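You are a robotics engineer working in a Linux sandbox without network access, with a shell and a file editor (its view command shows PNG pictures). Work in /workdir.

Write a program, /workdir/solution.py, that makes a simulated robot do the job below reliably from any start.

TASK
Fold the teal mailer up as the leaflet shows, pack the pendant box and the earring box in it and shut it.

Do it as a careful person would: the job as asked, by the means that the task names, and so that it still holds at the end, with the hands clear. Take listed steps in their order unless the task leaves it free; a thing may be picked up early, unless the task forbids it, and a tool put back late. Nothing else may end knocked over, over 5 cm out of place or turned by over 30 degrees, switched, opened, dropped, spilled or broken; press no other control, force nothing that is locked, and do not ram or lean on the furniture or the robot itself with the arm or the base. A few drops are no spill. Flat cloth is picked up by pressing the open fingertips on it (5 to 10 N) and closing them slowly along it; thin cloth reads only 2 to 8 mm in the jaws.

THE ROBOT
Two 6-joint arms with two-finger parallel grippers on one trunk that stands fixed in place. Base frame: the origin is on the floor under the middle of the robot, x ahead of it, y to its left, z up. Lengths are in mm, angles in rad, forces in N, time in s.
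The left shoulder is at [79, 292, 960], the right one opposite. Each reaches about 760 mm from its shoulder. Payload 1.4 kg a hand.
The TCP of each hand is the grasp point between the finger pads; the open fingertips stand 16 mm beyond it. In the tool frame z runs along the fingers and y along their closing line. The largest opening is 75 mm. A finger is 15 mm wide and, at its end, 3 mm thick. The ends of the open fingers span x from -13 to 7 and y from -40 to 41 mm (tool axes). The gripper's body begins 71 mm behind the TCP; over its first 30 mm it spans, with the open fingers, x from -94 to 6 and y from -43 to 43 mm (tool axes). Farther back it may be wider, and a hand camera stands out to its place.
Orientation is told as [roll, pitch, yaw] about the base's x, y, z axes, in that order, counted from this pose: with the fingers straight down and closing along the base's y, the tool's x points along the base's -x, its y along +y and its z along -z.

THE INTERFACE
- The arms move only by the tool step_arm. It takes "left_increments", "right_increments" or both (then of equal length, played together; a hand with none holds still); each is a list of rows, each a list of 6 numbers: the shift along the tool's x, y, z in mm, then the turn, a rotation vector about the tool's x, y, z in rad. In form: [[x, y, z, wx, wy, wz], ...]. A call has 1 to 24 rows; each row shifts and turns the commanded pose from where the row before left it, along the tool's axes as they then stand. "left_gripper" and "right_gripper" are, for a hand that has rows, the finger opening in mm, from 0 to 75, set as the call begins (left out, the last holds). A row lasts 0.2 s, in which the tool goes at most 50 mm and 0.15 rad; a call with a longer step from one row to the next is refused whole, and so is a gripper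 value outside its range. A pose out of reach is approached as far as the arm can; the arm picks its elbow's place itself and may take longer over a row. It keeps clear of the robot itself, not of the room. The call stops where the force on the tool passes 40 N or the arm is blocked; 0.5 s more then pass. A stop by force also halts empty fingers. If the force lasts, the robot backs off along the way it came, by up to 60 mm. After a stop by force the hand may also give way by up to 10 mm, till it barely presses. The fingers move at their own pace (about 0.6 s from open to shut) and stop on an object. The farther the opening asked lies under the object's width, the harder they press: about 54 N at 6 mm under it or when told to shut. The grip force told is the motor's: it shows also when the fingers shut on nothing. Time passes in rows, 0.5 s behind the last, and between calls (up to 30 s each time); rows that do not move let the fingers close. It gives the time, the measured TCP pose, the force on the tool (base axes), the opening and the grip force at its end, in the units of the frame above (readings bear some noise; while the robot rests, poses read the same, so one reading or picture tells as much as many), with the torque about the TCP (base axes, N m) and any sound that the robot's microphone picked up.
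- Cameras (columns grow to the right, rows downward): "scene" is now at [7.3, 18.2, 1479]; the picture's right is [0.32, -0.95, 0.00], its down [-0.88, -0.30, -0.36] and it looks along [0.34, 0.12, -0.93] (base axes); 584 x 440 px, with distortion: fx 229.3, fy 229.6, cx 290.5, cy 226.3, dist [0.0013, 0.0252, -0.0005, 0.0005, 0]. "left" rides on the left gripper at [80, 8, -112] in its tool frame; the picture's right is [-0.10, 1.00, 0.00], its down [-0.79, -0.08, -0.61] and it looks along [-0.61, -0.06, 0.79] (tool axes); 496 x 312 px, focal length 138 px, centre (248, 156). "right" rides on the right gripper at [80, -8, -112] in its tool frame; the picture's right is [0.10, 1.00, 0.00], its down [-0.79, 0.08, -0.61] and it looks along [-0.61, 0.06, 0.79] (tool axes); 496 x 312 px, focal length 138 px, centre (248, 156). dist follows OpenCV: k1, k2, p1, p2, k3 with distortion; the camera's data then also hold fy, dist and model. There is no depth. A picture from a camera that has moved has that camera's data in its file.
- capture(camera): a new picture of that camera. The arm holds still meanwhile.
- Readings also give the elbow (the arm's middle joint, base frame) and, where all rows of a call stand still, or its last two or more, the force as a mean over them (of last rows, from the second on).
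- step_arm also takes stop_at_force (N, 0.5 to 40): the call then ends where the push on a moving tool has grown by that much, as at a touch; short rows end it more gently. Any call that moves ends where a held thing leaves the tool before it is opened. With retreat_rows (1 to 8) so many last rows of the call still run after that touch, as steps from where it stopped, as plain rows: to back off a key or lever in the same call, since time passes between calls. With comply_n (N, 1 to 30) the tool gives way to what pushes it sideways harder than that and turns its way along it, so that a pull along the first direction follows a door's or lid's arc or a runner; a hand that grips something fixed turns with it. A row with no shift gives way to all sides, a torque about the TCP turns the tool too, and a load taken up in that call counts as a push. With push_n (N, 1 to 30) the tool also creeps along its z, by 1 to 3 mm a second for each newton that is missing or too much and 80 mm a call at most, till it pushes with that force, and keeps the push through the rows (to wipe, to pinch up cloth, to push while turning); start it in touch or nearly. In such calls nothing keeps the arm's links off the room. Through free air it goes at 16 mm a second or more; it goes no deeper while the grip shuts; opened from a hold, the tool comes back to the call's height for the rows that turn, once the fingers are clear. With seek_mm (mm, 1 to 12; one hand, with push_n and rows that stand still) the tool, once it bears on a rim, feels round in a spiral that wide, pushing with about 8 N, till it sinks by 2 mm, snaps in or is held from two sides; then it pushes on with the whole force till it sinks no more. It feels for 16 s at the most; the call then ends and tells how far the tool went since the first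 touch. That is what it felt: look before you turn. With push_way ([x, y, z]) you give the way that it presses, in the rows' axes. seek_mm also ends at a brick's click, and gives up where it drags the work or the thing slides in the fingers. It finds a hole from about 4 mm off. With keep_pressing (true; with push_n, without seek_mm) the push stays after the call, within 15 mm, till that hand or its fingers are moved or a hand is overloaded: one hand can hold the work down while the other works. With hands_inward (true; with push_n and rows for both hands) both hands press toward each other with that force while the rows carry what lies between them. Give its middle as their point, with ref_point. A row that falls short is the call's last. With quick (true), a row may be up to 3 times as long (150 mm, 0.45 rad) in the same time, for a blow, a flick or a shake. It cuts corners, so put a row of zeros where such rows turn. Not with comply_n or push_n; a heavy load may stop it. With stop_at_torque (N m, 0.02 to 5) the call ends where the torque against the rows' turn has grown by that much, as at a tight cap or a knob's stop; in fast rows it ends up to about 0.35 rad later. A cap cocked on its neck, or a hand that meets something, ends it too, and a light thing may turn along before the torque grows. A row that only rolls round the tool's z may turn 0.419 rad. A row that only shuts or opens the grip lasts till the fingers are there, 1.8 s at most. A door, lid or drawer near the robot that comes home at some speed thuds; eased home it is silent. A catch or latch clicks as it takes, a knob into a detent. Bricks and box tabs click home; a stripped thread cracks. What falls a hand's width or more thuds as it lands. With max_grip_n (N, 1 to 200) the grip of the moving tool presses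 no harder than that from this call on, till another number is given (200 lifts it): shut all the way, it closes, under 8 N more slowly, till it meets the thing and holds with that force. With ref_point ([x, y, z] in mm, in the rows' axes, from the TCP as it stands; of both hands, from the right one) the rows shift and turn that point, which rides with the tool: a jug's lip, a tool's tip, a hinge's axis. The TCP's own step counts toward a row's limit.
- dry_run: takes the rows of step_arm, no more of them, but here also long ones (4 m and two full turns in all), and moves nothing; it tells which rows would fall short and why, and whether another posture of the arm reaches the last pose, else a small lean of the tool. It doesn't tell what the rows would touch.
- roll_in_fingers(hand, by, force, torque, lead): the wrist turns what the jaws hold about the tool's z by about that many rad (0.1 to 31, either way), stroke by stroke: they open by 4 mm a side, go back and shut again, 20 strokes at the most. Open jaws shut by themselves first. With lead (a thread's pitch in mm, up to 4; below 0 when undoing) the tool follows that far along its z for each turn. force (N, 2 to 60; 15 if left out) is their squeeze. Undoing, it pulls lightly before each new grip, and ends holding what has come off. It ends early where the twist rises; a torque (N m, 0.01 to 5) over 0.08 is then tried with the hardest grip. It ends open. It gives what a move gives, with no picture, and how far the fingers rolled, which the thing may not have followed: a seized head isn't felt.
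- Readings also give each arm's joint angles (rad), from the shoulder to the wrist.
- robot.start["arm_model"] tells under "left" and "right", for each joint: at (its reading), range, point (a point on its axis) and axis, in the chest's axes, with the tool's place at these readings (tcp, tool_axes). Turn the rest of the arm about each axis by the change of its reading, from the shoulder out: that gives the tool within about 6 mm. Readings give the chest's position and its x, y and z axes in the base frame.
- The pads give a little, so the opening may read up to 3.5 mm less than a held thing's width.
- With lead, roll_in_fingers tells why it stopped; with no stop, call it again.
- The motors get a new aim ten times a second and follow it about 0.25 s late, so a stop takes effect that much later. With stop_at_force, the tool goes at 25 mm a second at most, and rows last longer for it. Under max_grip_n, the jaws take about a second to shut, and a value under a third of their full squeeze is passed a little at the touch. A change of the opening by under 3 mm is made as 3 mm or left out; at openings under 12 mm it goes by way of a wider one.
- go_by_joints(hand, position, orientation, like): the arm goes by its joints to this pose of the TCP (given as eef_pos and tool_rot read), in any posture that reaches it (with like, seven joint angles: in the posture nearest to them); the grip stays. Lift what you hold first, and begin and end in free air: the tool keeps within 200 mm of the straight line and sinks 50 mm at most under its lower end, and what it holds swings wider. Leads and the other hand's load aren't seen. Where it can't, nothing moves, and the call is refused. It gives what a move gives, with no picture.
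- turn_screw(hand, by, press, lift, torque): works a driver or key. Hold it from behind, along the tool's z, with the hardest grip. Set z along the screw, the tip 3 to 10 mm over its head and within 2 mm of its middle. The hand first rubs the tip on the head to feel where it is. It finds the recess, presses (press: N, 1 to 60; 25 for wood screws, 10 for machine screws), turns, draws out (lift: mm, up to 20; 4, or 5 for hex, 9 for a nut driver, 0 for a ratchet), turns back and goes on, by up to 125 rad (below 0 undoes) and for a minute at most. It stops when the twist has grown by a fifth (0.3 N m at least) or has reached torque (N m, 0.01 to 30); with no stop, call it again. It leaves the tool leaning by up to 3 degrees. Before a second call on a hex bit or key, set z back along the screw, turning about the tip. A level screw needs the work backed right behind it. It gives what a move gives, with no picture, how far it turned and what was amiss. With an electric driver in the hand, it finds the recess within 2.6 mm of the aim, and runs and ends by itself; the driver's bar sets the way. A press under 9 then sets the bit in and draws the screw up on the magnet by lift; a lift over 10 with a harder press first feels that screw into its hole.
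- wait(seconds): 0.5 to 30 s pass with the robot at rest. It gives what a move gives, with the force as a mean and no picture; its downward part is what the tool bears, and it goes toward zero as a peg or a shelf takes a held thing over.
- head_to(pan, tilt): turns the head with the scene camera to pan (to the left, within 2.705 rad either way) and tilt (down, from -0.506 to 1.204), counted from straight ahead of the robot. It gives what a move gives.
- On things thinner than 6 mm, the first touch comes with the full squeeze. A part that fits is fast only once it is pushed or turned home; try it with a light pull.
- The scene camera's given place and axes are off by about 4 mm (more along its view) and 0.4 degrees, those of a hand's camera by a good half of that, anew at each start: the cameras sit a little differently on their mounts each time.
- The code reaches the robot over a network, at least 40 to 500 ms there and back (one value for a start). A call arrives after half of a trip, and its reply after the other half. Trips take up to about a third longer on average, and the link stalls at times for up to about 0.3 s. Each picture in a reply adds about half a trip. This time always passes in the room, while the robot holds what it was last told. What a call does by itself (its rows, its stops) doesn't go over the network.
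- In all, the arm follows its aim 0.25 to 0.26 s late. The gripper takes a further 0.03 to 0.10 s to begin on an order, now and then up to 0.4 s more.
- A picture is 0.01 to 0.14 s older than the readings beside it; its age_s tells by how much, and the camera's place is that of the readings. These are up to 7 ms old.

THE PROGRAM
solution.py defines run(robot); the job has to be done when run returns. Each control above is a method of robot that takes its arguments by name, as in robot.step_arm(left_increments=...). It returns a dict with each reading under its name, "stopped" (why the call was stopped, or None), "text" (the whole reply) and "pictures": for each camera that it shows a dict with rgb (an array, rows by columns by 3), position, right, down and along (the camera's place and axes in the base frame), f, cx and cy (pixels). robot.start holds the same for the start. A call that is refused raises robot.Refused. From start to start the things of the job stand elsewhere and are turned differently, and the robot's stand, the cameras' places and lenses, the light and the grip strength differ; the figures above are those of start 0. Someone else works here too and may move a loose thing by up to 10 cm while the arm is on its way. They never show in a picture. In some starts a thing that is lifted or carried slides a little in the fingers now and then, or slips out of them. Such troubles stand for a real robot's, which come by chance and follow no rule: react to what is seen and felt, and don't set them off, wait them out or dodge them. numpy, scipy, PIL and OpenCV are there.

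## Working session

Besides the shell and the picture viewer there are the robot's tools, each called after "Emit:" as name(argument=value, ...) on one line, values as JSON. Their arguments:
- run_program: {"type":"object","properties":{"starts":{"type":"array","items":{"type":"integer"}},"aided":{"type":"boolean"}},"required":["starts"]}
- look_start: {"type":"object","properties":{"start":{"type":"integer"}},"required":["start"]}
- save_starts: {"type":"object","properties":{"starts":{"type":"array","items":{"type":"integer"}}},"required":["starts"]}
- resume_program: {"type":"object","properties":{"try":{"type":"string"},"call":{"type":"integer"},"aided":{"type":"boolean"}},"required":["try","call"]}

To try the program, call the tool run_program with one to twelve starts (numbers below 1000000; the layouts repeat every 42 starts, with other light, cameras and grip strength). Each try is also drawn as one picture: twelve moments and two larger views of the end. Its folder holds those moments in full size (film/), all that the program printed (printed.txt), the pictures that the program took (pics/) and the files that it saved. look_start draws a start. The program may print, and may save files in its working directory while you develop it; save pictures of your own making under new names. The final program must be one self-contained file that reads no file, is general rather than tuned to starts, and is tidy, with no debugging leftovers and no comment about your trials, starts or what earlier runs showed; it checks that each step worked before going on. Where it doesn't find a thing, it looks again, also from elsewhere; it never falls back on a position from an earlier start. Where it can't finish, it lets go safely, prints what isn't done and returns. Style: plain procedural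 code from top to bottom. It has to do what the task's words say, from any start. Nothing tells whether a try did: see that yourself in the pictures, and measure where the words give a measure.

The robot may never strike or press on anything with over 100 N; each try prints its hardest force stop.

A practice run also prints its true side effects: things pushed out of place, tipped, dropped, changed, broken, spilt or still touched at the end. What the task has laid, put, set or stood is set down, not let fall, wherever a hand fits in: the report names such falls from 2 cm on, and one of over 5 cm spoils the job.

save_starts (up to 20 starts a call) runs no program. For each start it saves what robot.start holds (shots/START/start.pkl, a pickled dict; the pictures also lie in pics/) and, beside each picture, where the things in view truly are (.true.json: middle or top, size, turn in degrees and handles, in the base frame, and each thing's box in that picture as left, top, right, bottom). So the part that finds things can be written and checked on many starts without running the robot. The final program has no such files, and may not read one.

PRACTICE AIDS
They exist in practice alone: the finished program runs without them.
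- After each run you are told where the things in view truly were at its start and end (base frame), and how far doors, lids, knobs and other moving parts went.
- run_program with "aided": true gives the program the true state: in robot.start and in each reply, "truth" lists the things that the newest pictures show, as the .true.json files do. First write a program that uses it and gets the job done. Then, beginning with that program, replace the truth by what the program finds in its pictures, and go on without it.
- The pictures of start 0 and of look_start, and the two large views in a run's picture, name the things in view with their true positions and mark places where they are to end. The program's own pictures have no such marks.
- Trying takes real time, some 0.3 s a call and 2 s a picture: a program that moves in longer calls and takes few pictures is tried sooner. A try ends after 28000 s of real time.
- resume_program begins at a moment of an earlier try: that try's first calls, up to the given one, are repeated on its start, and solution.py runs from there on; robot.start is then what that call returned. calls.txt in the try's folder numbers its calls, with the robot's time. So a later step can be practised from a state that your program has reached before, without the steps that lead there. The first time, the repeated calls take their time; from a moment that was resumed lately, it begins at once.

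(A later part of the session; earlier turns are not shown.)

```bash
cd /workdir; ls; wc -l *.py; cat x2.py
```

```text
__pycache__
cal0.py
calls.sh
colfit.py
crop.py
dev.py
embed.py
fake.py
fit0.py
kin.py
lib.py
logpics.py
mk.sh
model.py
mont.py
motion.py
off.py
old
ops.py
out.sh
outs.sh
pics
plot.py
prim.py
runs
shots
show.sh
solution.py
spheres.npy
start0
state.py
tmp
util.py
vision.py
vt.py
x0.py
x1.py
x2.py
    27 cal0.py
    37 colfit.py
     8 crop.py
   109 dev.py
     6 embed.py
    32 fake.py
    48 fit0.py
   114 kin.py
   104 lib.py
    13 logpics.py
   203 model.py
    15 mont.py
   239 motion.py
    21 off.py
   534 ops.py
    15 plot.py
    58 prim.py
  1485 solution.py
     1 state.py
    27 util.py
   278 vision.py
    47 vt.py
     4 x0.py
    27 x1.py
    13 x2.py
  3465 total
from dev import *
def job(robot):
    resume(robot); S['cheat'] = True; S['hold'] = {h: inv(mailer()) @ S['goal'][h][0] for h in S['hold']}; S['x'][[SLOT[n] for n in NAMES if 'ear' in n]] = -15
    slide((420, 45, -80))
    for n in ('right back ear', 'right front ear', 'left back ear', 'left front ear'): fold(n.split()[0], lambda: ear_job(n))
    fold('left', lambda: side_job('left'))
    for n in ('back wall', 'front wall'): fold('left', lambda: upright_job(n))
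    bite('left')
    if not rolled('left'): return
    fold('right', lambda: side_job('right'))
    bite('right')
    if not rolled('right'): return
    for n in ('right', 'left'): fold(n, lambda: wing_job(n))
```

Emit:
resume_program(try="067_start57", call=333, aided=true)

```text
start 57: the program ran to its end; ended at 754 s after 178 calls; force stops 1, the hardest at 42 N; side effects: parcel right side is still touched; parcel left roll is still touched; parcel left inner is still touched; picture: runs/070_start57/film.png
truly, at the start (base frame, mm): teal mailer middle [446.0, 45.0, 741.0], turned -75.0 degrees; pendant box middle [646.0, -106.0, 762.0], turned -159.0 degrees; teal mailer inside top [450.0, 46.0, 743.0], turned -75.0 degrees; earring box middle [674.0, -192.0, 761.0], turned -159.0 degrees; teal mailer left front ear middle [339.0, 133.0, 741.0], turned to -0.0 degrees (shut 90.0, open 0.0); teal mailer front wall middle [366.0, 24.0, 741.0], turned to 0.0 degrees (shut 90.0, open 0.0); teal mailer left outer wall middle [415.0, 166.0, 741.0], turned to -0.0 degrees (shut 90.0, open 0.0); teal mailer left wall top middle [406.0, 200.0, 741.0], turned to -0.0 degrees (shut 90.0, open 0.0); teal mailer left inner wall middle [398.0, 233.0, 741.0], turned to -0.0 degrees (shut 90.0, open 0.0); teal mailer left back ear middle [497.0, 175.0, 741.0], turned to 0.0 degrees (shut 90.0, open 0.0); teal mailer right front ear middle [396.0, -84.0, 741.0], turned to -0.0 degrees (shut 90.0, open 0.0); teal mailer back wall middle [527.0, 66.0, 741.0], turned to -0.0 degrees (shut 90.0, open 0.0); teal mailer right outer wall middle [478.0, -76.0, 741.0], turned to -0.0 degrees (shut 90.0, open 0.0); teal mailer left lid wing middle [579.0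, 188.0, 741.0], turned to 0.0 degrees (shut 90.0, open 0.0); teal mailer right wall top middle [487.0, -110.0, 741.0], turned to -0.0 degrees (shut 90.0, open 0.0); teal mailer right back ear middle [554.0, -43.0, 741.0], turned to 0.0 degrees (shut 90.0, open 0.0)
truly, at the end (base frame, mm): teal mailer middle [430.0, 20.0, 741.0], turned -83.0 degrees; pendant box middle [650.0, -105.0, 762.0], turned -160.0 degrees; teal mailer inside top [434.0, 21.0, 743.0], turned -83.0 degrees; earring box middle [676.0, -191.0, 761.0], turned -161.0 degrees; teal mailer right outer wall middle [446.0, -104.0, 741.0], turned to -0.0 degrees (shut 90.0, open 0.0); teal mailer left wall top middle [418.0, 108.0, 806.0], turned to 71.2 degrees (shut 90.0, open 0.0); teal mailer right wall top middle [451.0, -138.0, 742.0], turned to 0.7 degrees (shut 90.0, open 0.0); teal mailer right front ear middle [412.0, -73.0, 772.0], turned to 89.8 degrees (shut 90.0, open 0.0); teal mailer left inner wall middle [423.0, 76.0, 815.0], turned to 1.4 degrees (shut 90.0, open 0.0); teal mailer left outer wall middle [418.0, 112.0, 773.0], turned to 91.0 degrees (shut 90.0, open 0.0); teal mailer left back ear middle [460.0, 112.0, 778.0], turned to 98.4 degrees (shut 90.0, open 0.0); teal mailer right inner wall middle [455.0, -171.0, 749.0], turned to 13.0 degrees (shut 90.0, open 0.0); teal mailer right back ear middle [483.0, -66.0, 778.0], turned to 84.0 degrees (shut 90.0, open 0.0); teal mailer left lid wing middle [494.0, 124.0, 853.0], turned to 55.7 degrees (shut 90.0, open 0.0); teal mailer left front ear middle [388.0, 98.0, 772.0], turned to 108.8 degrees (shut 90.0, open 0.0); teal mailer back wall middle [492.0, 28.0, 771.0], turned to 68.5 degrees (shut 90.0, open 0.0)
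truly, parts that move: teal mailer left front ear turns from 90 (shut) to 0 (open) degrees: -0 at the start, -15.6 to 165.6 on the way, 108.8 at the end; teal mailer front wall turns from 90 (shut) to 0 (open) degrees: 0 at the start, 0 to 92.7 on the way, 88.1 at the end; teal mailer left outer wall turns from 90 (shut) to 0 (open) degrees: -0 at the start, -0.1 to 96.9 on the way, 91 at the end; teal mailer left wall top turns from 90 (shut) to 0 (open) degrees: -0 at the start, -0 to 71.2 on the way, 71.2 at the end; teal mailer left inner wall turns from 90 (shut) to 0 (open) degrees: -0 at the start, -21.4 to 23.1 on the way, 1.4 at the end; teal mailer left back ear turns from 90 (shut) to 0 (open) degrees: 0 at the start, -15.2 to 154.8 on the way, 98.4 at the end; teal mailer right front ear turns from 90 (shut) to 0 (open) degrees: -0 at the start, -15.6 to 166.7 on the way, 89.8 at the end; teal mailer back wall turns from 90 (shut) to 0 (open) degrees: -0 at the start, -0 to 92.7 on the way, 68.5 at the end
```

```bash
cd /workdir; cat kin.py model.py motion.py
```

```text
import re

import numpy as np
import cv2
from scipy.spatial.transform import Rotation

HANDS = ('left', 'right')
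TABLE = 740.0
S = {}


# ---------------------------------------------------------------- geometry

def turn(axis, degrees):
    """Rotation about a coordinate axis as 4x4; degrees may be an array."""
    a = np.radians(np.asarray(degrees, float))
    i, j = (axis + 1) % 3, (axis + 2) % 3
    T = np.zeros(a.shape + (4, 4)) + np.eye(4)
    T[..., i, i] = T[..., j, j] = np.cos(a)
    T[..., j, i] = np.sin(a)
    T[..., i, j] = -np.sin(a)
    return T


def shift(x, y=0.0, z=0.0):
    x, y, z = np.broadcast_arrays(x, y, z)
    T = np.zeros(x.shape + (4, 4)) + np.eye(4)
    T[..., 0, 3], T[..., 1, 3], T[..., 2, 3] = x, y, z
    return T


def pose(R, p):
    R, p = np.asarray(R, float), np.asarray(p, float)
    T = np.zeros(np.broadcast_shapes(R.shape[:-2], p.shape[:-1]) + (4, 4)) + np.eye(4)
    T[..., :3, :3] = R[..., :3, :3]
    T[..., :3, 3] = p
    return T


def inv(T):
    R = np.swapaxes(T[..., :3, :3], -1, -2)
    return pose(R, -(R @ T[..., :3, 3:])[..., 0])


def apply(T, points):
    points = np.asarray(points, float)
    if points.ndim == 1:
        return T[..., :3, :3] @ points + T[..., :3, 3]
    return points @ np.swapaxes(T[..., :3, :3], -1, -2) + T[..., None, :3, 3]


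def twist(v):
    """Pose from a shift (mm) and a rotation vector (rad)."""
    return pose(cv2.Rodrigues(np.array(v[3:6], float))[0], v[:3])


def untwist(T):
    return np.r_[T[:3, 3], Rotation.from_matrix(T[:3, :3]).as_rotvec()]


def unit(v):
    v = np.asarray(v, float)
    return v / (np.linalg.norm(v, axis=-1, keepdims=True) + 1e-12)


# ---------------------------------------------------------------- arms

DOWN = np.diag([-1.0, 1, -1, 1])
SIDE = {'left': 1, 'right': -1}
LOW = np.array([-148, -88, 41, -88, -88, -118.0])  # a straighter elbow lets the hand lag behind its readings
HIGH = np.array([148, 118, 175, 88, 88, 118.0])
TOOL = shift(44, 0, 166.3)


def links(hand, q):
    """Frames of the six links for joint angles in degrees; the last one is the TCP."""
    T = shift(60, 300 * SIDE[hand], 960) @ turn(2, q[..., 0])
    frames = [T]
    for k, offset, axis in ((1, (20, 0, 0), 1), (2, (0, 0, 264), 1), (3, (-60, 0, 245), 1), (4, (0, 0, 74), 0)):
        T = T @ shift(*offset) @ turn(axis, q[..., k])
        frames.append(T)
    return np.stack(frames + [T @ turn(2, q[..., 5]) @ TOOL], -3)


def forward(hand, q):
    return links(hand, q)[..., 5, :, :]


def inverse(hand, T):
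    """Joint angles for TCP poses; a pose out of reach gives a stretched elbow beyond its limit."""
    wrist = (T @ inv(TOOL))[..., :3, 3] - [60, 300 * SIDE[hand], 960]
    q0 = np.arctan2(wrist[..., 1], wrist[..., 0])
    R = turn(2, -np.degrees(q0)) @ T
    pitch = np.arctan2(R[..., 0, 2], R[..., 2, 2]) % (2 * np.pi)
    r = np.hypot(wrist[..., 0], wrist[..., 1]) - 20 - 74 * np.sin(pitch)
    z = wrist[..., 2] - 74 * np.cos(pitch)
    fore = np.hypot(60, 245)
    bend = np.arccos(np.clip((r * r + z * z - 264 ** 2 - fore ** 2) / (2 * 264 * fore), -1, 1))
    q1 = np.arctan2(r, z) - np.arctan2(fore * np.sin(bend), 264 + fore * np.cos(bend))
    q2 = np.where(bend > 0.1, bend + np.arctan2(60, 245), -1.0)
    q4 = -np.arcsin(np.clip(R[..., 1, 2], -1, 1))
    return np.degrees(np.stack([q0, q1, q2, pitch - q1 - q2, q4, np.arctan2(R[..., 1, 0], R[..., 1, 1])], -1))


def jacobian(hand, q, point):
    """Motion and turn, per rad of each joint, of a point that rides with the hand: (..., 6, 6)."""
    F = links(hand, q)
    axes = np.stack([F[..., k, :3, a] for k, a in enumerate((2, 1, 1, 1, 0, 2))], -2)
    return np.concatenate([np.cross(axes, point[..., None, :] - F[..., :3, 3][..., [0, 1, 2, 3, 4, 4], :]), axes], -1)


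def reading(reply, hand):
    R = Rotation.from_euler('xyz', reply[hand + '_tool_rot']).as_matrix()
    return pose(R, reply[hand + '_eef_pos']) @ DOWN
from kin import *


# ---------------------------------------------------------------- the mailer
# Mailer frame: origin on the table under the middle of the base, x to the right, y toward the lid.

def blank():
    """Each panel: parent, a point of its crease, its outward direction and its outline, all as it lies flat."""
    def both(half):
        return half + [(-x, y) for x, y in half[::-1]]

    panels = {
        'base': (None, (0, 0), 0, both([(93.3, -51.5), (93.3, 51.5)])),
        'front wall': ('base', (0, -51.5), -90, both([(90, -114), (90, -51.5)])),
        'back wall': ('base', (0, 51.5), 90, both([(90, 51.5), (90, 114.4)])),
        'lid': ('back wall', (0, 114.4), 90, both([(82, 114.4), (82, 214)])),
        'tuck flap': ('lid', (0, 214), 90, both([(77, 214), (77, 252), (72, 265), (59, 270)]))}
    ear = [(90, 54), (137, 54), (137, 97.5), (112, 112), (90, 112)]
    for side, s in (('left ', -1), ('right ', 1)):
        for name, parent, point, outline in (
                ('front ear', 'front wall', (90, -83), [(x, -y) for x, y in ear[::-1]]),
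                ('back ear', 'back wall', (90, 83), ear),
                ('outer wall', 'base', (93.3, 0), [(93.3, -52), (156.3, -52), (156.3, 52), (93.3, 52)]),
                ('wall top', side + 'outer wall', (156.3, 0), [(156.3, -48.5), (163.3, -48.5), (163.3, 48.5), (156.3, 48.5)]),
                ('inner wall', side + 'wall top', (163.3, 0), [(163.3, -48.5), (224, -45.5), (224, 45.5), (163.3, 48.5)]),
                ('lid wing', 'lid', (82, 165), [(82, 115.5), (100, 122), (120, 138), (136, 159), (136, 186), (82, 205)])):
            panels[side + name] = (parent, (s * point[0], point[1]), 90 - 90 * s, [(s * x, y) for x, y in outline[::s]])
    return panels


BLANK = blank()
NAMES = list(BLANK)
INDEX = {name: i for i, name in enumerate(NAMES)}
PARENT = [INDEX.get(BLANK[name][0], -1) for name in NAMES]
FLAT = np.array([shift(*BLANK[name][1]) @ turn(2, BLANK[name][2]) for name in NAMES])
OUTLINE = [apply(inv(FLAT[i]), [(x, y, 0) for x, y in BLANK[name][3]])[:, :2] for i, name in enumerate(NAMES)]
CARD = 1.5


def borders(outline):
    """The lines round a convex outline as (nx, ny, c), positive outside, padded to eight."""
    d = unit(np.roll(outline, -1, 0) - outline)
    n = np.c_[d[:, 1], -d[:, 0]]
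    return np.resize(np.c_[n, -(n * outline).sum(1)], (8, 3))


BORDER = np.array([borders(outline) for outline in OUTLINE])

# The estimate S['x']: the mailer's place, its creases, how it is raised off the table,
# for each arm the joints' offsets, a shift, the camera's seat and the joints' passing play, and the scene camera's seat.
SLOT = {name: i for i, name in enumerate(['x', 'y', 'yaw'] + NAMES[1:] + ['lift', 'tilt', 'roll'])}
ARM = {'left': 22, 'right': 43, 'scene': 64}
SIZE = 70


def angle(name):
    return S['x'][SLOT[name]]


def shape(changes=None):
    """The mailer as estimated, with some figures changed; lists of figures give a run of shapes."""
    values = np.broadcast_arrays(0, *(changes or {}).values())
    x = S['x'][:22] + np.zeros(values[0].shape + (1,))
    for name, value in zip(changes or {}, values[1:]):
        x[..., SLOT[name]] = value
    return x


def mailer(x=None):
    x = S['x'] if x is None else x
    return shift(x[..., 0], x[..., 1], TABLE) @ turn(2, x[..., 2])


def panels(x):
    """Frames of all panels: x outward from the crease, y along it, z the way it folds."""
    x = np.asarray(x)
    lift, tilt, roll = np.moveaxis(x[..., 19:22], -1, 0)
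    frames = [mailer(x) @ shift(0, 51.5, CARD + lift) @ turn(0, -tilt) @ turn(1, roll) @ shift(0, -51.5)]
    for i in range(1, len(NAMES)):
        frames.append(frames[PARENT[i]] @ inv(FLAT[PARENT[i]]) @ FLAT[i] @ turn(1, -x[..., 2 + i]))
    return np.stack(frames, -3)


def panel(name, x=None):
    return panels(shape() if x is None else x)[..., INDEX[name], :, :]


def depth_in(name, points):
    """How far points of a panel's plane lie inside its outline."""
    return -(points[..., :2] @ BORDER[INDEX[name], :, :2].T + BORDER[INDEX[name], :, 2]).max(-1)


def inland(points):
    """How far points lie inside the table's front edge."""
    return points[..., :2] @ S['edge'][:2] - S['edge'][2]


RIM = [np.vstack([np.linspace(a, b, int(np.linalg.norm(b - a) / 18) + 1, endpoint=False) for a, b in zip(outline, np.roll(outline, -1, 0))])
       for outline in OUTLINE]


def box_distance(points, frame, half):
    d = np.abs(apply(inv(frame), points.reshape(-1, 3))) - half
    return (np.linalg.norm(np.maximum(d, 0), axis=1) + np.minimum(d.max(1), 0)).reshape(points.shape[:-1])


def plate_distance(points):
    return np.hypot(np.maximum(points[..., 0] - 172, 0), np.maximum(np.abs(points[..., 2] - 865) - 42, 0))


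def card_points(frames):
    return np.concatenate([apply(frames[..., i, :, :], np.c_[rim, 0 * rim[:, 0]]) for i, rim in enumerate(RIM)], -2)


def card_room(shapes):
    """Free room round the mailer in each of these shapes; its base has to stay on the table."""
    points = card_points(panels(shapes))
    free = np.minimum(plate_distance(points).min(-1), inland(points[..., :len(RIM[0]), :]).min(-1))
    for frame, half in S['things'].values():
        free = np.minimum(free, box_distance(points, frame, half).min(-1))
    return free


def card_distance(frames, points):
    """Distance of points (..., K, n, 3) from each panel of the K shapes: (..., K, panel, n)."""
    local = apply(inv(frames).astype(np.float32), points[..., None, :, :]).astype(np.float32)
    outside = (local[..., :2] @ np.swapaxes(BORDER[..., :2], 1, 2).astype(np.float32) + BORDER[:, None, :, 2].astype(np.float32)).max(-1)
    return np.hypot(np.maximum(outside, 0), local[..., 2]) - CARD


# ---------------------------------------------------------------- shapes of the robot
# Hand poses below are those of the fingertips' end, with the tool's axes.

TIP = 16.0
ARM_BALLS = np.array([
    [1, 0, 0, 264, 50], [2, 0, 0, 60, 40], [2, -18, 0, 118, 36], [2, -40, 0, 182, 38], [2, -60, 0, 245, 42],
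    [2, -60, 16, 250, 42], [2, -60, -16, 250, 42], [3, 0, 0, 74, 34], [3, -38, 0, 74, 40], [3, 20, 0, 74, 40],
    [3, -35, 0, 35, 38], [4, 0, 0, 0, 34], [4, 0, 0, 35, 32]])


def hand_balls(opening):
    """Balls (x, y, z, radius) that fill the hand."""
    balls = []
    for h, width, count in ((1.5, 12, 3), (7, 17, 3), (13, 22, 3), (20, 28, 3), (28, 34, 3), (38, 41, 3), (50, 50, 3), (62, 60, 3), (74, 80, 4)):
        r = 1.25 + 0.115 * h
        for x in np.linspace(6 - r, 6 - width + r, count):
            balls += [(x, s * (opening / 2 + r), -h, r) for s in (-1, 1)]
    balls += [(x, y, -98, 15) for x in (-8, -32, -56, -80) for y in (-29, 0, 29)]
    return np.array(balls + [(-44, 0, -130, 32), (10, 0, -135, 12), (45, 0, -138, 12), (92, 0, -132, 24)])


def calibrated(hand, q, x=None):
    """True link frames for joint readings q."""
    c = (S['x'] if x is None else x)[..., ARM[hand]:]
    return shift(*c[..., 6:9].T)[..., None, :, :] @ links(hand, q + c[..., :6] + c[..., 15:21])


def tip_pose(hand, q):
    return calibrated(hand, q)[..., 5, :, :] @ shift(0, 0, TIP)


def joints_for(hand, T):
    c = S['x'][ARM[hand]:]
    return inverse(hand, shift(*-c[6:9]) @ T @ shift(0, 0, -TIP)) - c[:6] - c[15:21]


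def body(hand, q, opening, frames=calibrated):
    """Centres (..., n, 3) and radii of the balls of arm and hand, and how far each lies behind the fingertips."""
    F = frames(hand, q)
    G = F[..., ARM_BALLS[:, 0], :, :]
    arm = (G[..., :3, :3] @ ARM_BALLS[:, 1:4, None])[..., 0] + G[..., :3, 3]
    balls = hand_balls(opening)
    centres = np.concatenate([arm, apply(F[..., 5, :, :] @ shift(0, 0, TIP), balls[:, :3])], -2)
    return centres, np.r_[ARM_BALLS[:, 4], balls[:, 3]], np.r_[np.full(len(ARM_BALLS), 200), -balls[:, 2]]


def room(hand, q, opening, shapes=None, touching=()):
    """Least free room (mm) along joint paths (..., K, 6); the fingertips may be nearer to the panels that they are to touch."""
    centres, radii, behind = body(hand, q, opening)
    near = np.maximum(0, 16 - 0.3 * behind) * bool(touching)
    slack = 0.3 * near - radii
    free = centres[..., 2] - TABLE + near - radii
    frames = panels(np.atleast_2d(shape() if shapes is None else shapes))
    free = np.minimum(free, (card_distance(frames, centres) + 0.7 * np.outer([name in touching for name in NAMES], near)).min(-2) + slack)
    for frame, half in S['things'].values():
        free = np.minimum(free, box_distance(centres, frame, half) + slack)
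    free = np.minimum(free, np.where(np.arange(len(radii)) > 3, plate_distance(centres) - radii - 12, 99))
    limits = 2.5 * np.minimum(q - LOW, HIGH - q).min(-1)
    return np.minimum(free.min(-1), limits).min(-1)


def arm_gap(hand, q, other_q):
    """Free room between the two arms, less a margin for the robot's own guard."""
    a, ra, ha = body(hand, q, S['opening'][hand], links)
    b, rb, _ = body(other(hand), other_q, S['opening'][other(hand)], links)
    keep = (ha > 70) | (np.arange(len(ha)) % 5 == 0)
    a, b = a[..., keep, :], b[..., keep, :]
    d = (a * a).sum(-1)[..., :, None] + (b * b).sum(-1)[..., None, :] - 2 * a @ np.swapaxes(b, -1, -2)
    return (np.sqrt(np.maximum(d, 0)) - ra[keep, None] - rb[keep]).min((-1, -2)) - 25


def other(hand):
    return 'left' if hand == 'right' else 'right'
from model import *


# ---------------------------------------------------------------- moving

STIFFNESS = np.array([400, 400, 400, 10, 10, 10.0])
FRICTION = np.array([0.12, 0.22, 0.22, 0.55, 0.7, 0.55])  # degrees by which a moving joint trails its aim
RANDOM = np.random.default_rng(0)


class Trouble(Exception):
    """A step that could not be done."""


def note(reply):
    S['reply'] = reply
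    S['q'] = {hand: inverse(hand, reading(reply, hand)) for hand in HANDS}
    return reply


def where(hand):
    return tip_pose(hand, S['q'][hand])


def sag(hand, q, load):
    """How far the soft joints have to be aimed past q for the hand to exert a load: force (N) and torque (N mm)."""
    J = jacobian(hand, q, apply(forward(hand, q), [0, 0, TIP]))
    return np.degrees(J @ load / 1000 / STIFFNESS)


def bearing(T, point, force):
    """The load of a force that acts at a point of the hand."""
    return np.r_[force, np.cross(T[:3, :3] @ point, force)]


def drive(paths, speed=40, rest=0, grip=None, **options):
    """Play joint paths, one for each hand in paths, at so many mm a row."""
    paths = {hand: np.vstack([S['aim'][hand], path]) for hand, path in paths.items()}
    count = max(len(path) for path in paths.values())
    paths = {hand: path[np.minimum(np.arange(count), len(path) - 1)] for hand, path in paths.items()}
    fine = np.linspace(0, count - 1, 12 * (count - 1) + 1)
    need = np.zeros(len(fine) - 1)
    speed = np.interp(fine[1:], np.arange(1, count), np.resize(speed, count - 1))

    def at(path, t):
        return np.stack([np.interp(t, np.arange(count), path[:, j]) for j in range(6)], 1)

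    for hand, path in paths.items():
        q = at(path, fine)
        T = forward(hand, q)
        step = inv(T[:-1]) @ T[1:]
        spin = Rotation.from_matrix(step[:, :3, :3]).magnitude()
        need = np.max([need, np.linalg.norm(step[:, :3, 3], axis=1) / speed, spin / np.minimum(0.115, speed / 150),
                       np.abs(np.diff(q, axis=0)).max(1) / 10], 0)
    clock = np.r_[0, np.cumsum(need + 1e-6)]
    t = np.interp(np.linspace(0, clock[-1], int(clock[-1]) + 2), clock, fine)
    t = np.r_[t, [count - 1] * rest]
    aims = {hand: at(path, t) for hand, path in paths.items()}
    for hand in paths if grip is not None else ():
        options[hand + '_gripper'] = S['opening'][hand] = float(grip)
    sent = {hand: [S['sent'][hand]] for hand in paths}
    for hand, q in aims.items():
        for aim, step in zip(q[1:], np.diff(q, axis=0)):
            S['trail'][hand] = np.clip(S['trail'][hand] + 3 * step, -FRICTION, FRICTION)
            sent[hand].append(aim + S['trail'][hand] + S['bias'][hand])
    for first in range(0, len(t) - 1, 24):
        for hand, q in sent.items():
            T = forward(hand, np.array(q[first:first + 25]))
            options[hand + '_increments'] = [untwist(step).tolist() for step in inv(T[:-1]) @ T[1:]]
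            S['aim'][hand], S['sent'][hand] = aims[hand][first:first + 25][-1], q[first:first + 25][-1]
        reply = note(S['robot'].step_arm(**options))
        short = re.search(r'(?:as far as the arm can:|stopped in) row (\d+)', reply['text'])
        if reply['stopped'] or short:
            row = first + (int(short[1]) if short else 1)
            S['lost'].update(aims)
            for hand, q in sent.items():
                S['aim'][hand] = S['sent'][hand] = S['q'][hand] if reply['stopped'] else q[row - 1]
            debug('stopped:', reply['stopped'], [l for l in reply['text'].split('\n') if 'reach' in l])
            if 'held thing' in str(reply['stopped']):
                return drive({hand: q[row:] for hand, q in aims.items()}, speed.min())
            S['goal'].update({hand: (where(hand), np.zeros(6)) for hand in aims})
            raise Trouble('a hand met something' if reply['stopped'] else 'a pose was out of reach')


def recall(hand):
    """After a stop, tell a hand in free air anew where it is."""
    if hand in S['lost']:
        T = forward(hand, S['q'][hand])
        S['aim'][hand] = S['sent'][hand] = S['q'][hand]
        S['goal'][hand] = where(hand), np.zeros(6)
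        note(S['robot'].go_by_joints(hand=hand, position=T[:3, 3].tolist(),
                                     orientation=Rotation.from_matrix((T @ DOWN)[:3, :3]).as_euler('xyz').tolist()))
        S['lost'].remove(hand)


def between(A, B, count):
    spin = untwist(inv(A) @ B)[3:]
    return np.array([pose(A @ twist([0, 0, 0, *spin * t]), A[:3, 3] + t * (B - A)[:3, 3]) for t in np.linspace(0, 1, count + 1)[1:]])


def aim_along(hand, poses, forces=None):
    """Joint aims that take the fingertips straight through these poses, pressing with these forces."""
    poses = np.reshape(poses, (-1, 4, 4))
    loads = np.zeros((len(poses), 6))
    if forces is not None:
        loads[:, :np.shape(forces)[-1]] = forces
    last, last_force = S['goal'][hand]
    path = []
    for T, force in zip(poses, loads):
        for k, P in enumerate(between(last, T, 4)):
            q = joints_for(hand, P)
            path.append(np.clip(q + sag(hand, q, last_force + (force - last_force) * (k + 1) / 4), LOW + [1, 1, -12, 1, 1, 1], HIGH - 1))
        last, last_force = T, force
    S['goal'][hand] = last, last_force


def move(hand, poses, forces=None, **options):
    drive({hand: aim_along(hand, poses, forces)}, **options)


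def settle(hand, goal, within=1.5, tries=2, **options):
    """Go to a pose in free air and learn what the joints fall short by."""
    move(hand, goal, speed=20, **options)
    for _ in range(tries):
        if np.linalg.norm((goal - where(hand))[:3, 3]) > within:
            S['bias'][hand] = np.clip(S['bias'][hand] + 0.6 * (S['aim'][hand] - S['q'][hand]), -2 * FRICTION - 0.2, 2 * FRICTION + 0.2)
            move(hand, goal)


def route(hand, goal, opening):
    """A joint path to goal that keeps clear of everything: two trees are grown from its ends till they meet."""
    ends = np.clip([joints_for(hand, S['goal'][hand][0]), goal], LOW + 1, HIGH - 1)
    tips = tip_pose(hand, ends)

    def free(q):
        return np.minimum(room(hand, q[:, None], opening), arm_gap(hand, q, S['q'][other(hand)]))

    def line(a, b):
        return np.linspace(a, b, int(np.abs(b - a).max() / 1.5) + 3)[1:]

    def reach(a, b):
        """The part of the straight way from a to b that is clear, and whether that is all of it."""
        path = line(a, b)
        for first in range(0, len(path), 12):
            q = path[first:first + 12]
            gone = np.linalg.norm(tip_pose(hand, q)[:, None, :3, 3] - tips[:, :3, 3], axis=2)
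            clear = free(q) > np.minimum((start_room - 2 + 0.15 * gone).min(1), 22)
            if not clear.all():
                return path[:max(first + clear.argmin() - 1, 0)], False
        return path, True

    def branch(tree, node):
        return branch(tree, tree[node][1]) + [tree[node][0]] if node else [tree[0][0]]

    start_room = free(ends)
    if start_room[1] < -8:
        raise Trouble('no room for the %s hand at its goal' % hand)
    trees = [[(q, 0)] for q in ends]
    for attempt in range(1200):
        side = attempt % 2
        tree, far = trees[side], trees[1 - side]
        node = RANDOM.integers(len(tree))
        if attempt < 2:
            target = tree[0][0]
        elif RANDOM.random() < 0.7:
            T = tip_pose(hand, tree[node][0])
            target = joints_for(hand, shift(*RANDOM.normal([0, 0, 50], 45)) @ T @ shift(0, 0, -RANDOM.uniform(0, 80)))
        else:
            target = tree[node][0] + RANDOM.normal(0, 25, 6)
        grown = reach(tree[node][0], np.clip(target, LOW, HIGH))[0]
        if len(grown):
            tree.append((grown[-1], node))
            nearest = np.argmin([np.abs(q - grown[-1]).max() for q, _ in far])
            if reach(grown[-1], far[nearest][0])[1]:
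                way = branch(tree, len(tree) - 1) + branch(far, nearest)[::-1]
                way = way[::-1] if side else way
                break
    else:
        raise Trouble('no free way for the %s hand' % hand)
    path = np.vstack([way[0]] + [line(a, b) for a, b in zip(way, way[1:])])
    for _ in range(40 * (attempt > 1)):
        i, j = sorted(RANDOM.integers(len(path), size=2))
        if j > i + 4 and reach(path[i], path[j])[1]:
            path = np.vstack([path[:i + 1], line(path[i], path[j]), path[j + 1:]])
    return path


def travel(hand, goal, opening=None):
    opening = S['opening'][hand] if opening is None else opening
    recall(hand)
    S['x'][ARM[hand] + 15:ARM[hand] + 21] = 0
    path = route(hand, joints_for(hand, goal), opening)
    S['goal'][hand] = goal, np.zeros(6)
    drive({hand: path}, speed=np.clip(0.7 * room(hand, path[:, None], opening), 10, 40), grip=opening)


def stance(yaw, toward=0.0, lean=0.0):
    """A hand pointing down, its back toward yaw, its wrist leaning by lean toward that direction."""
    return turn(2, toward) @ turn(1, lean) @ turn(2, np.subtract(yaw, toward)) @ DOWN


def stances(count, lean=60):
    return stance(RANDOM.uniform(-180, 180, count), RANDOM.uniform(-180, 180, count), lean * np.sqrt(RANDOM.uniform(0, 1, count)))


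def rate(hand, paths, opening, shapes=None, cost=0.0, beside=None, touching=NAMES):
    """Marks for candidate paths (N, K, 4, 4): free room in mm, less their cost. beside holds the other arm's joints meanwhile."""
    q = joints_for(hand, paths)
    inside = np.minimum(q - LOW, HIGH - q).min((1, 2))
    cost = cost + np.maximum(np.abs(np.diff(q, axis=1)).max((1, 2), initial=0) - 60, 0) + 0.15 * np.maximum(56 - q[..., 2].min(1), 0)
    low = np.minimum(apply(paths, [[-87, -35, -98], [-87, 35, -98], [92, 0, -132]])[..., 2].min((1, 2)) - TABLE - 25, 0)
    good = np.argsort(0.2 * cost - np.minimum(2.5 * inside, 8) - low)[:450]
    parts = np.array_split(good, len(good) // 40 + 1)
    free = np.concatenate([room(hand, q[part], opening, shapes, touching) for part in parts])
    marks = np.full(len(paths), -9999.0)
    marks[good] = np.minimum(free, 14) + 0.03 * np.minimum(inside[good], 25) - cost[good] + 2 * np.minimum(free - 5, 0)
    if beside is not None:
        gap = np.concatenate([arm_gap(hand, q[part], beside).min(-1) for part in parts])
        marks[good] += 0.2 * np.minimum(gap - 35, 0) + 2 * np.minimum(gap - 12, 0)
    return marks


def search(low, high, judge, count=1500, rounds=8, seed=None):
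    """The best figures between low and high, and their mark: good ones that differ are varied in the next round."""
    width = np.subtract(high, low) + 1e-9
    figures = RANDOM.uniform(low, high, (count, len(low)))
    if seed is not None:
        figures[0] = seed
    for k in range(rounds):
        marks = judge(figures)
        best = []
        for n in np.argsort(-marks):
            if len(best) < 14 and all(np.abs((figures[n] - figures[best]) / width).max(1) > 0.3 * max(1 - 1.6 * k / rounds, 0)):
                best.append(n)
        parents = figures[np.resize(best, 140)]
        spread = 0.1 * 0.15 ** (k / rounds) * width * (RANDOM.random(parents.shape) < 0.6)
        figures, mark = np.clip(np.vstack([figures[best], parents + RANDOM.normal(0, 1, spread.shape) * spread]), low, high), marks[best[0]]
    return figures[0], mark
```

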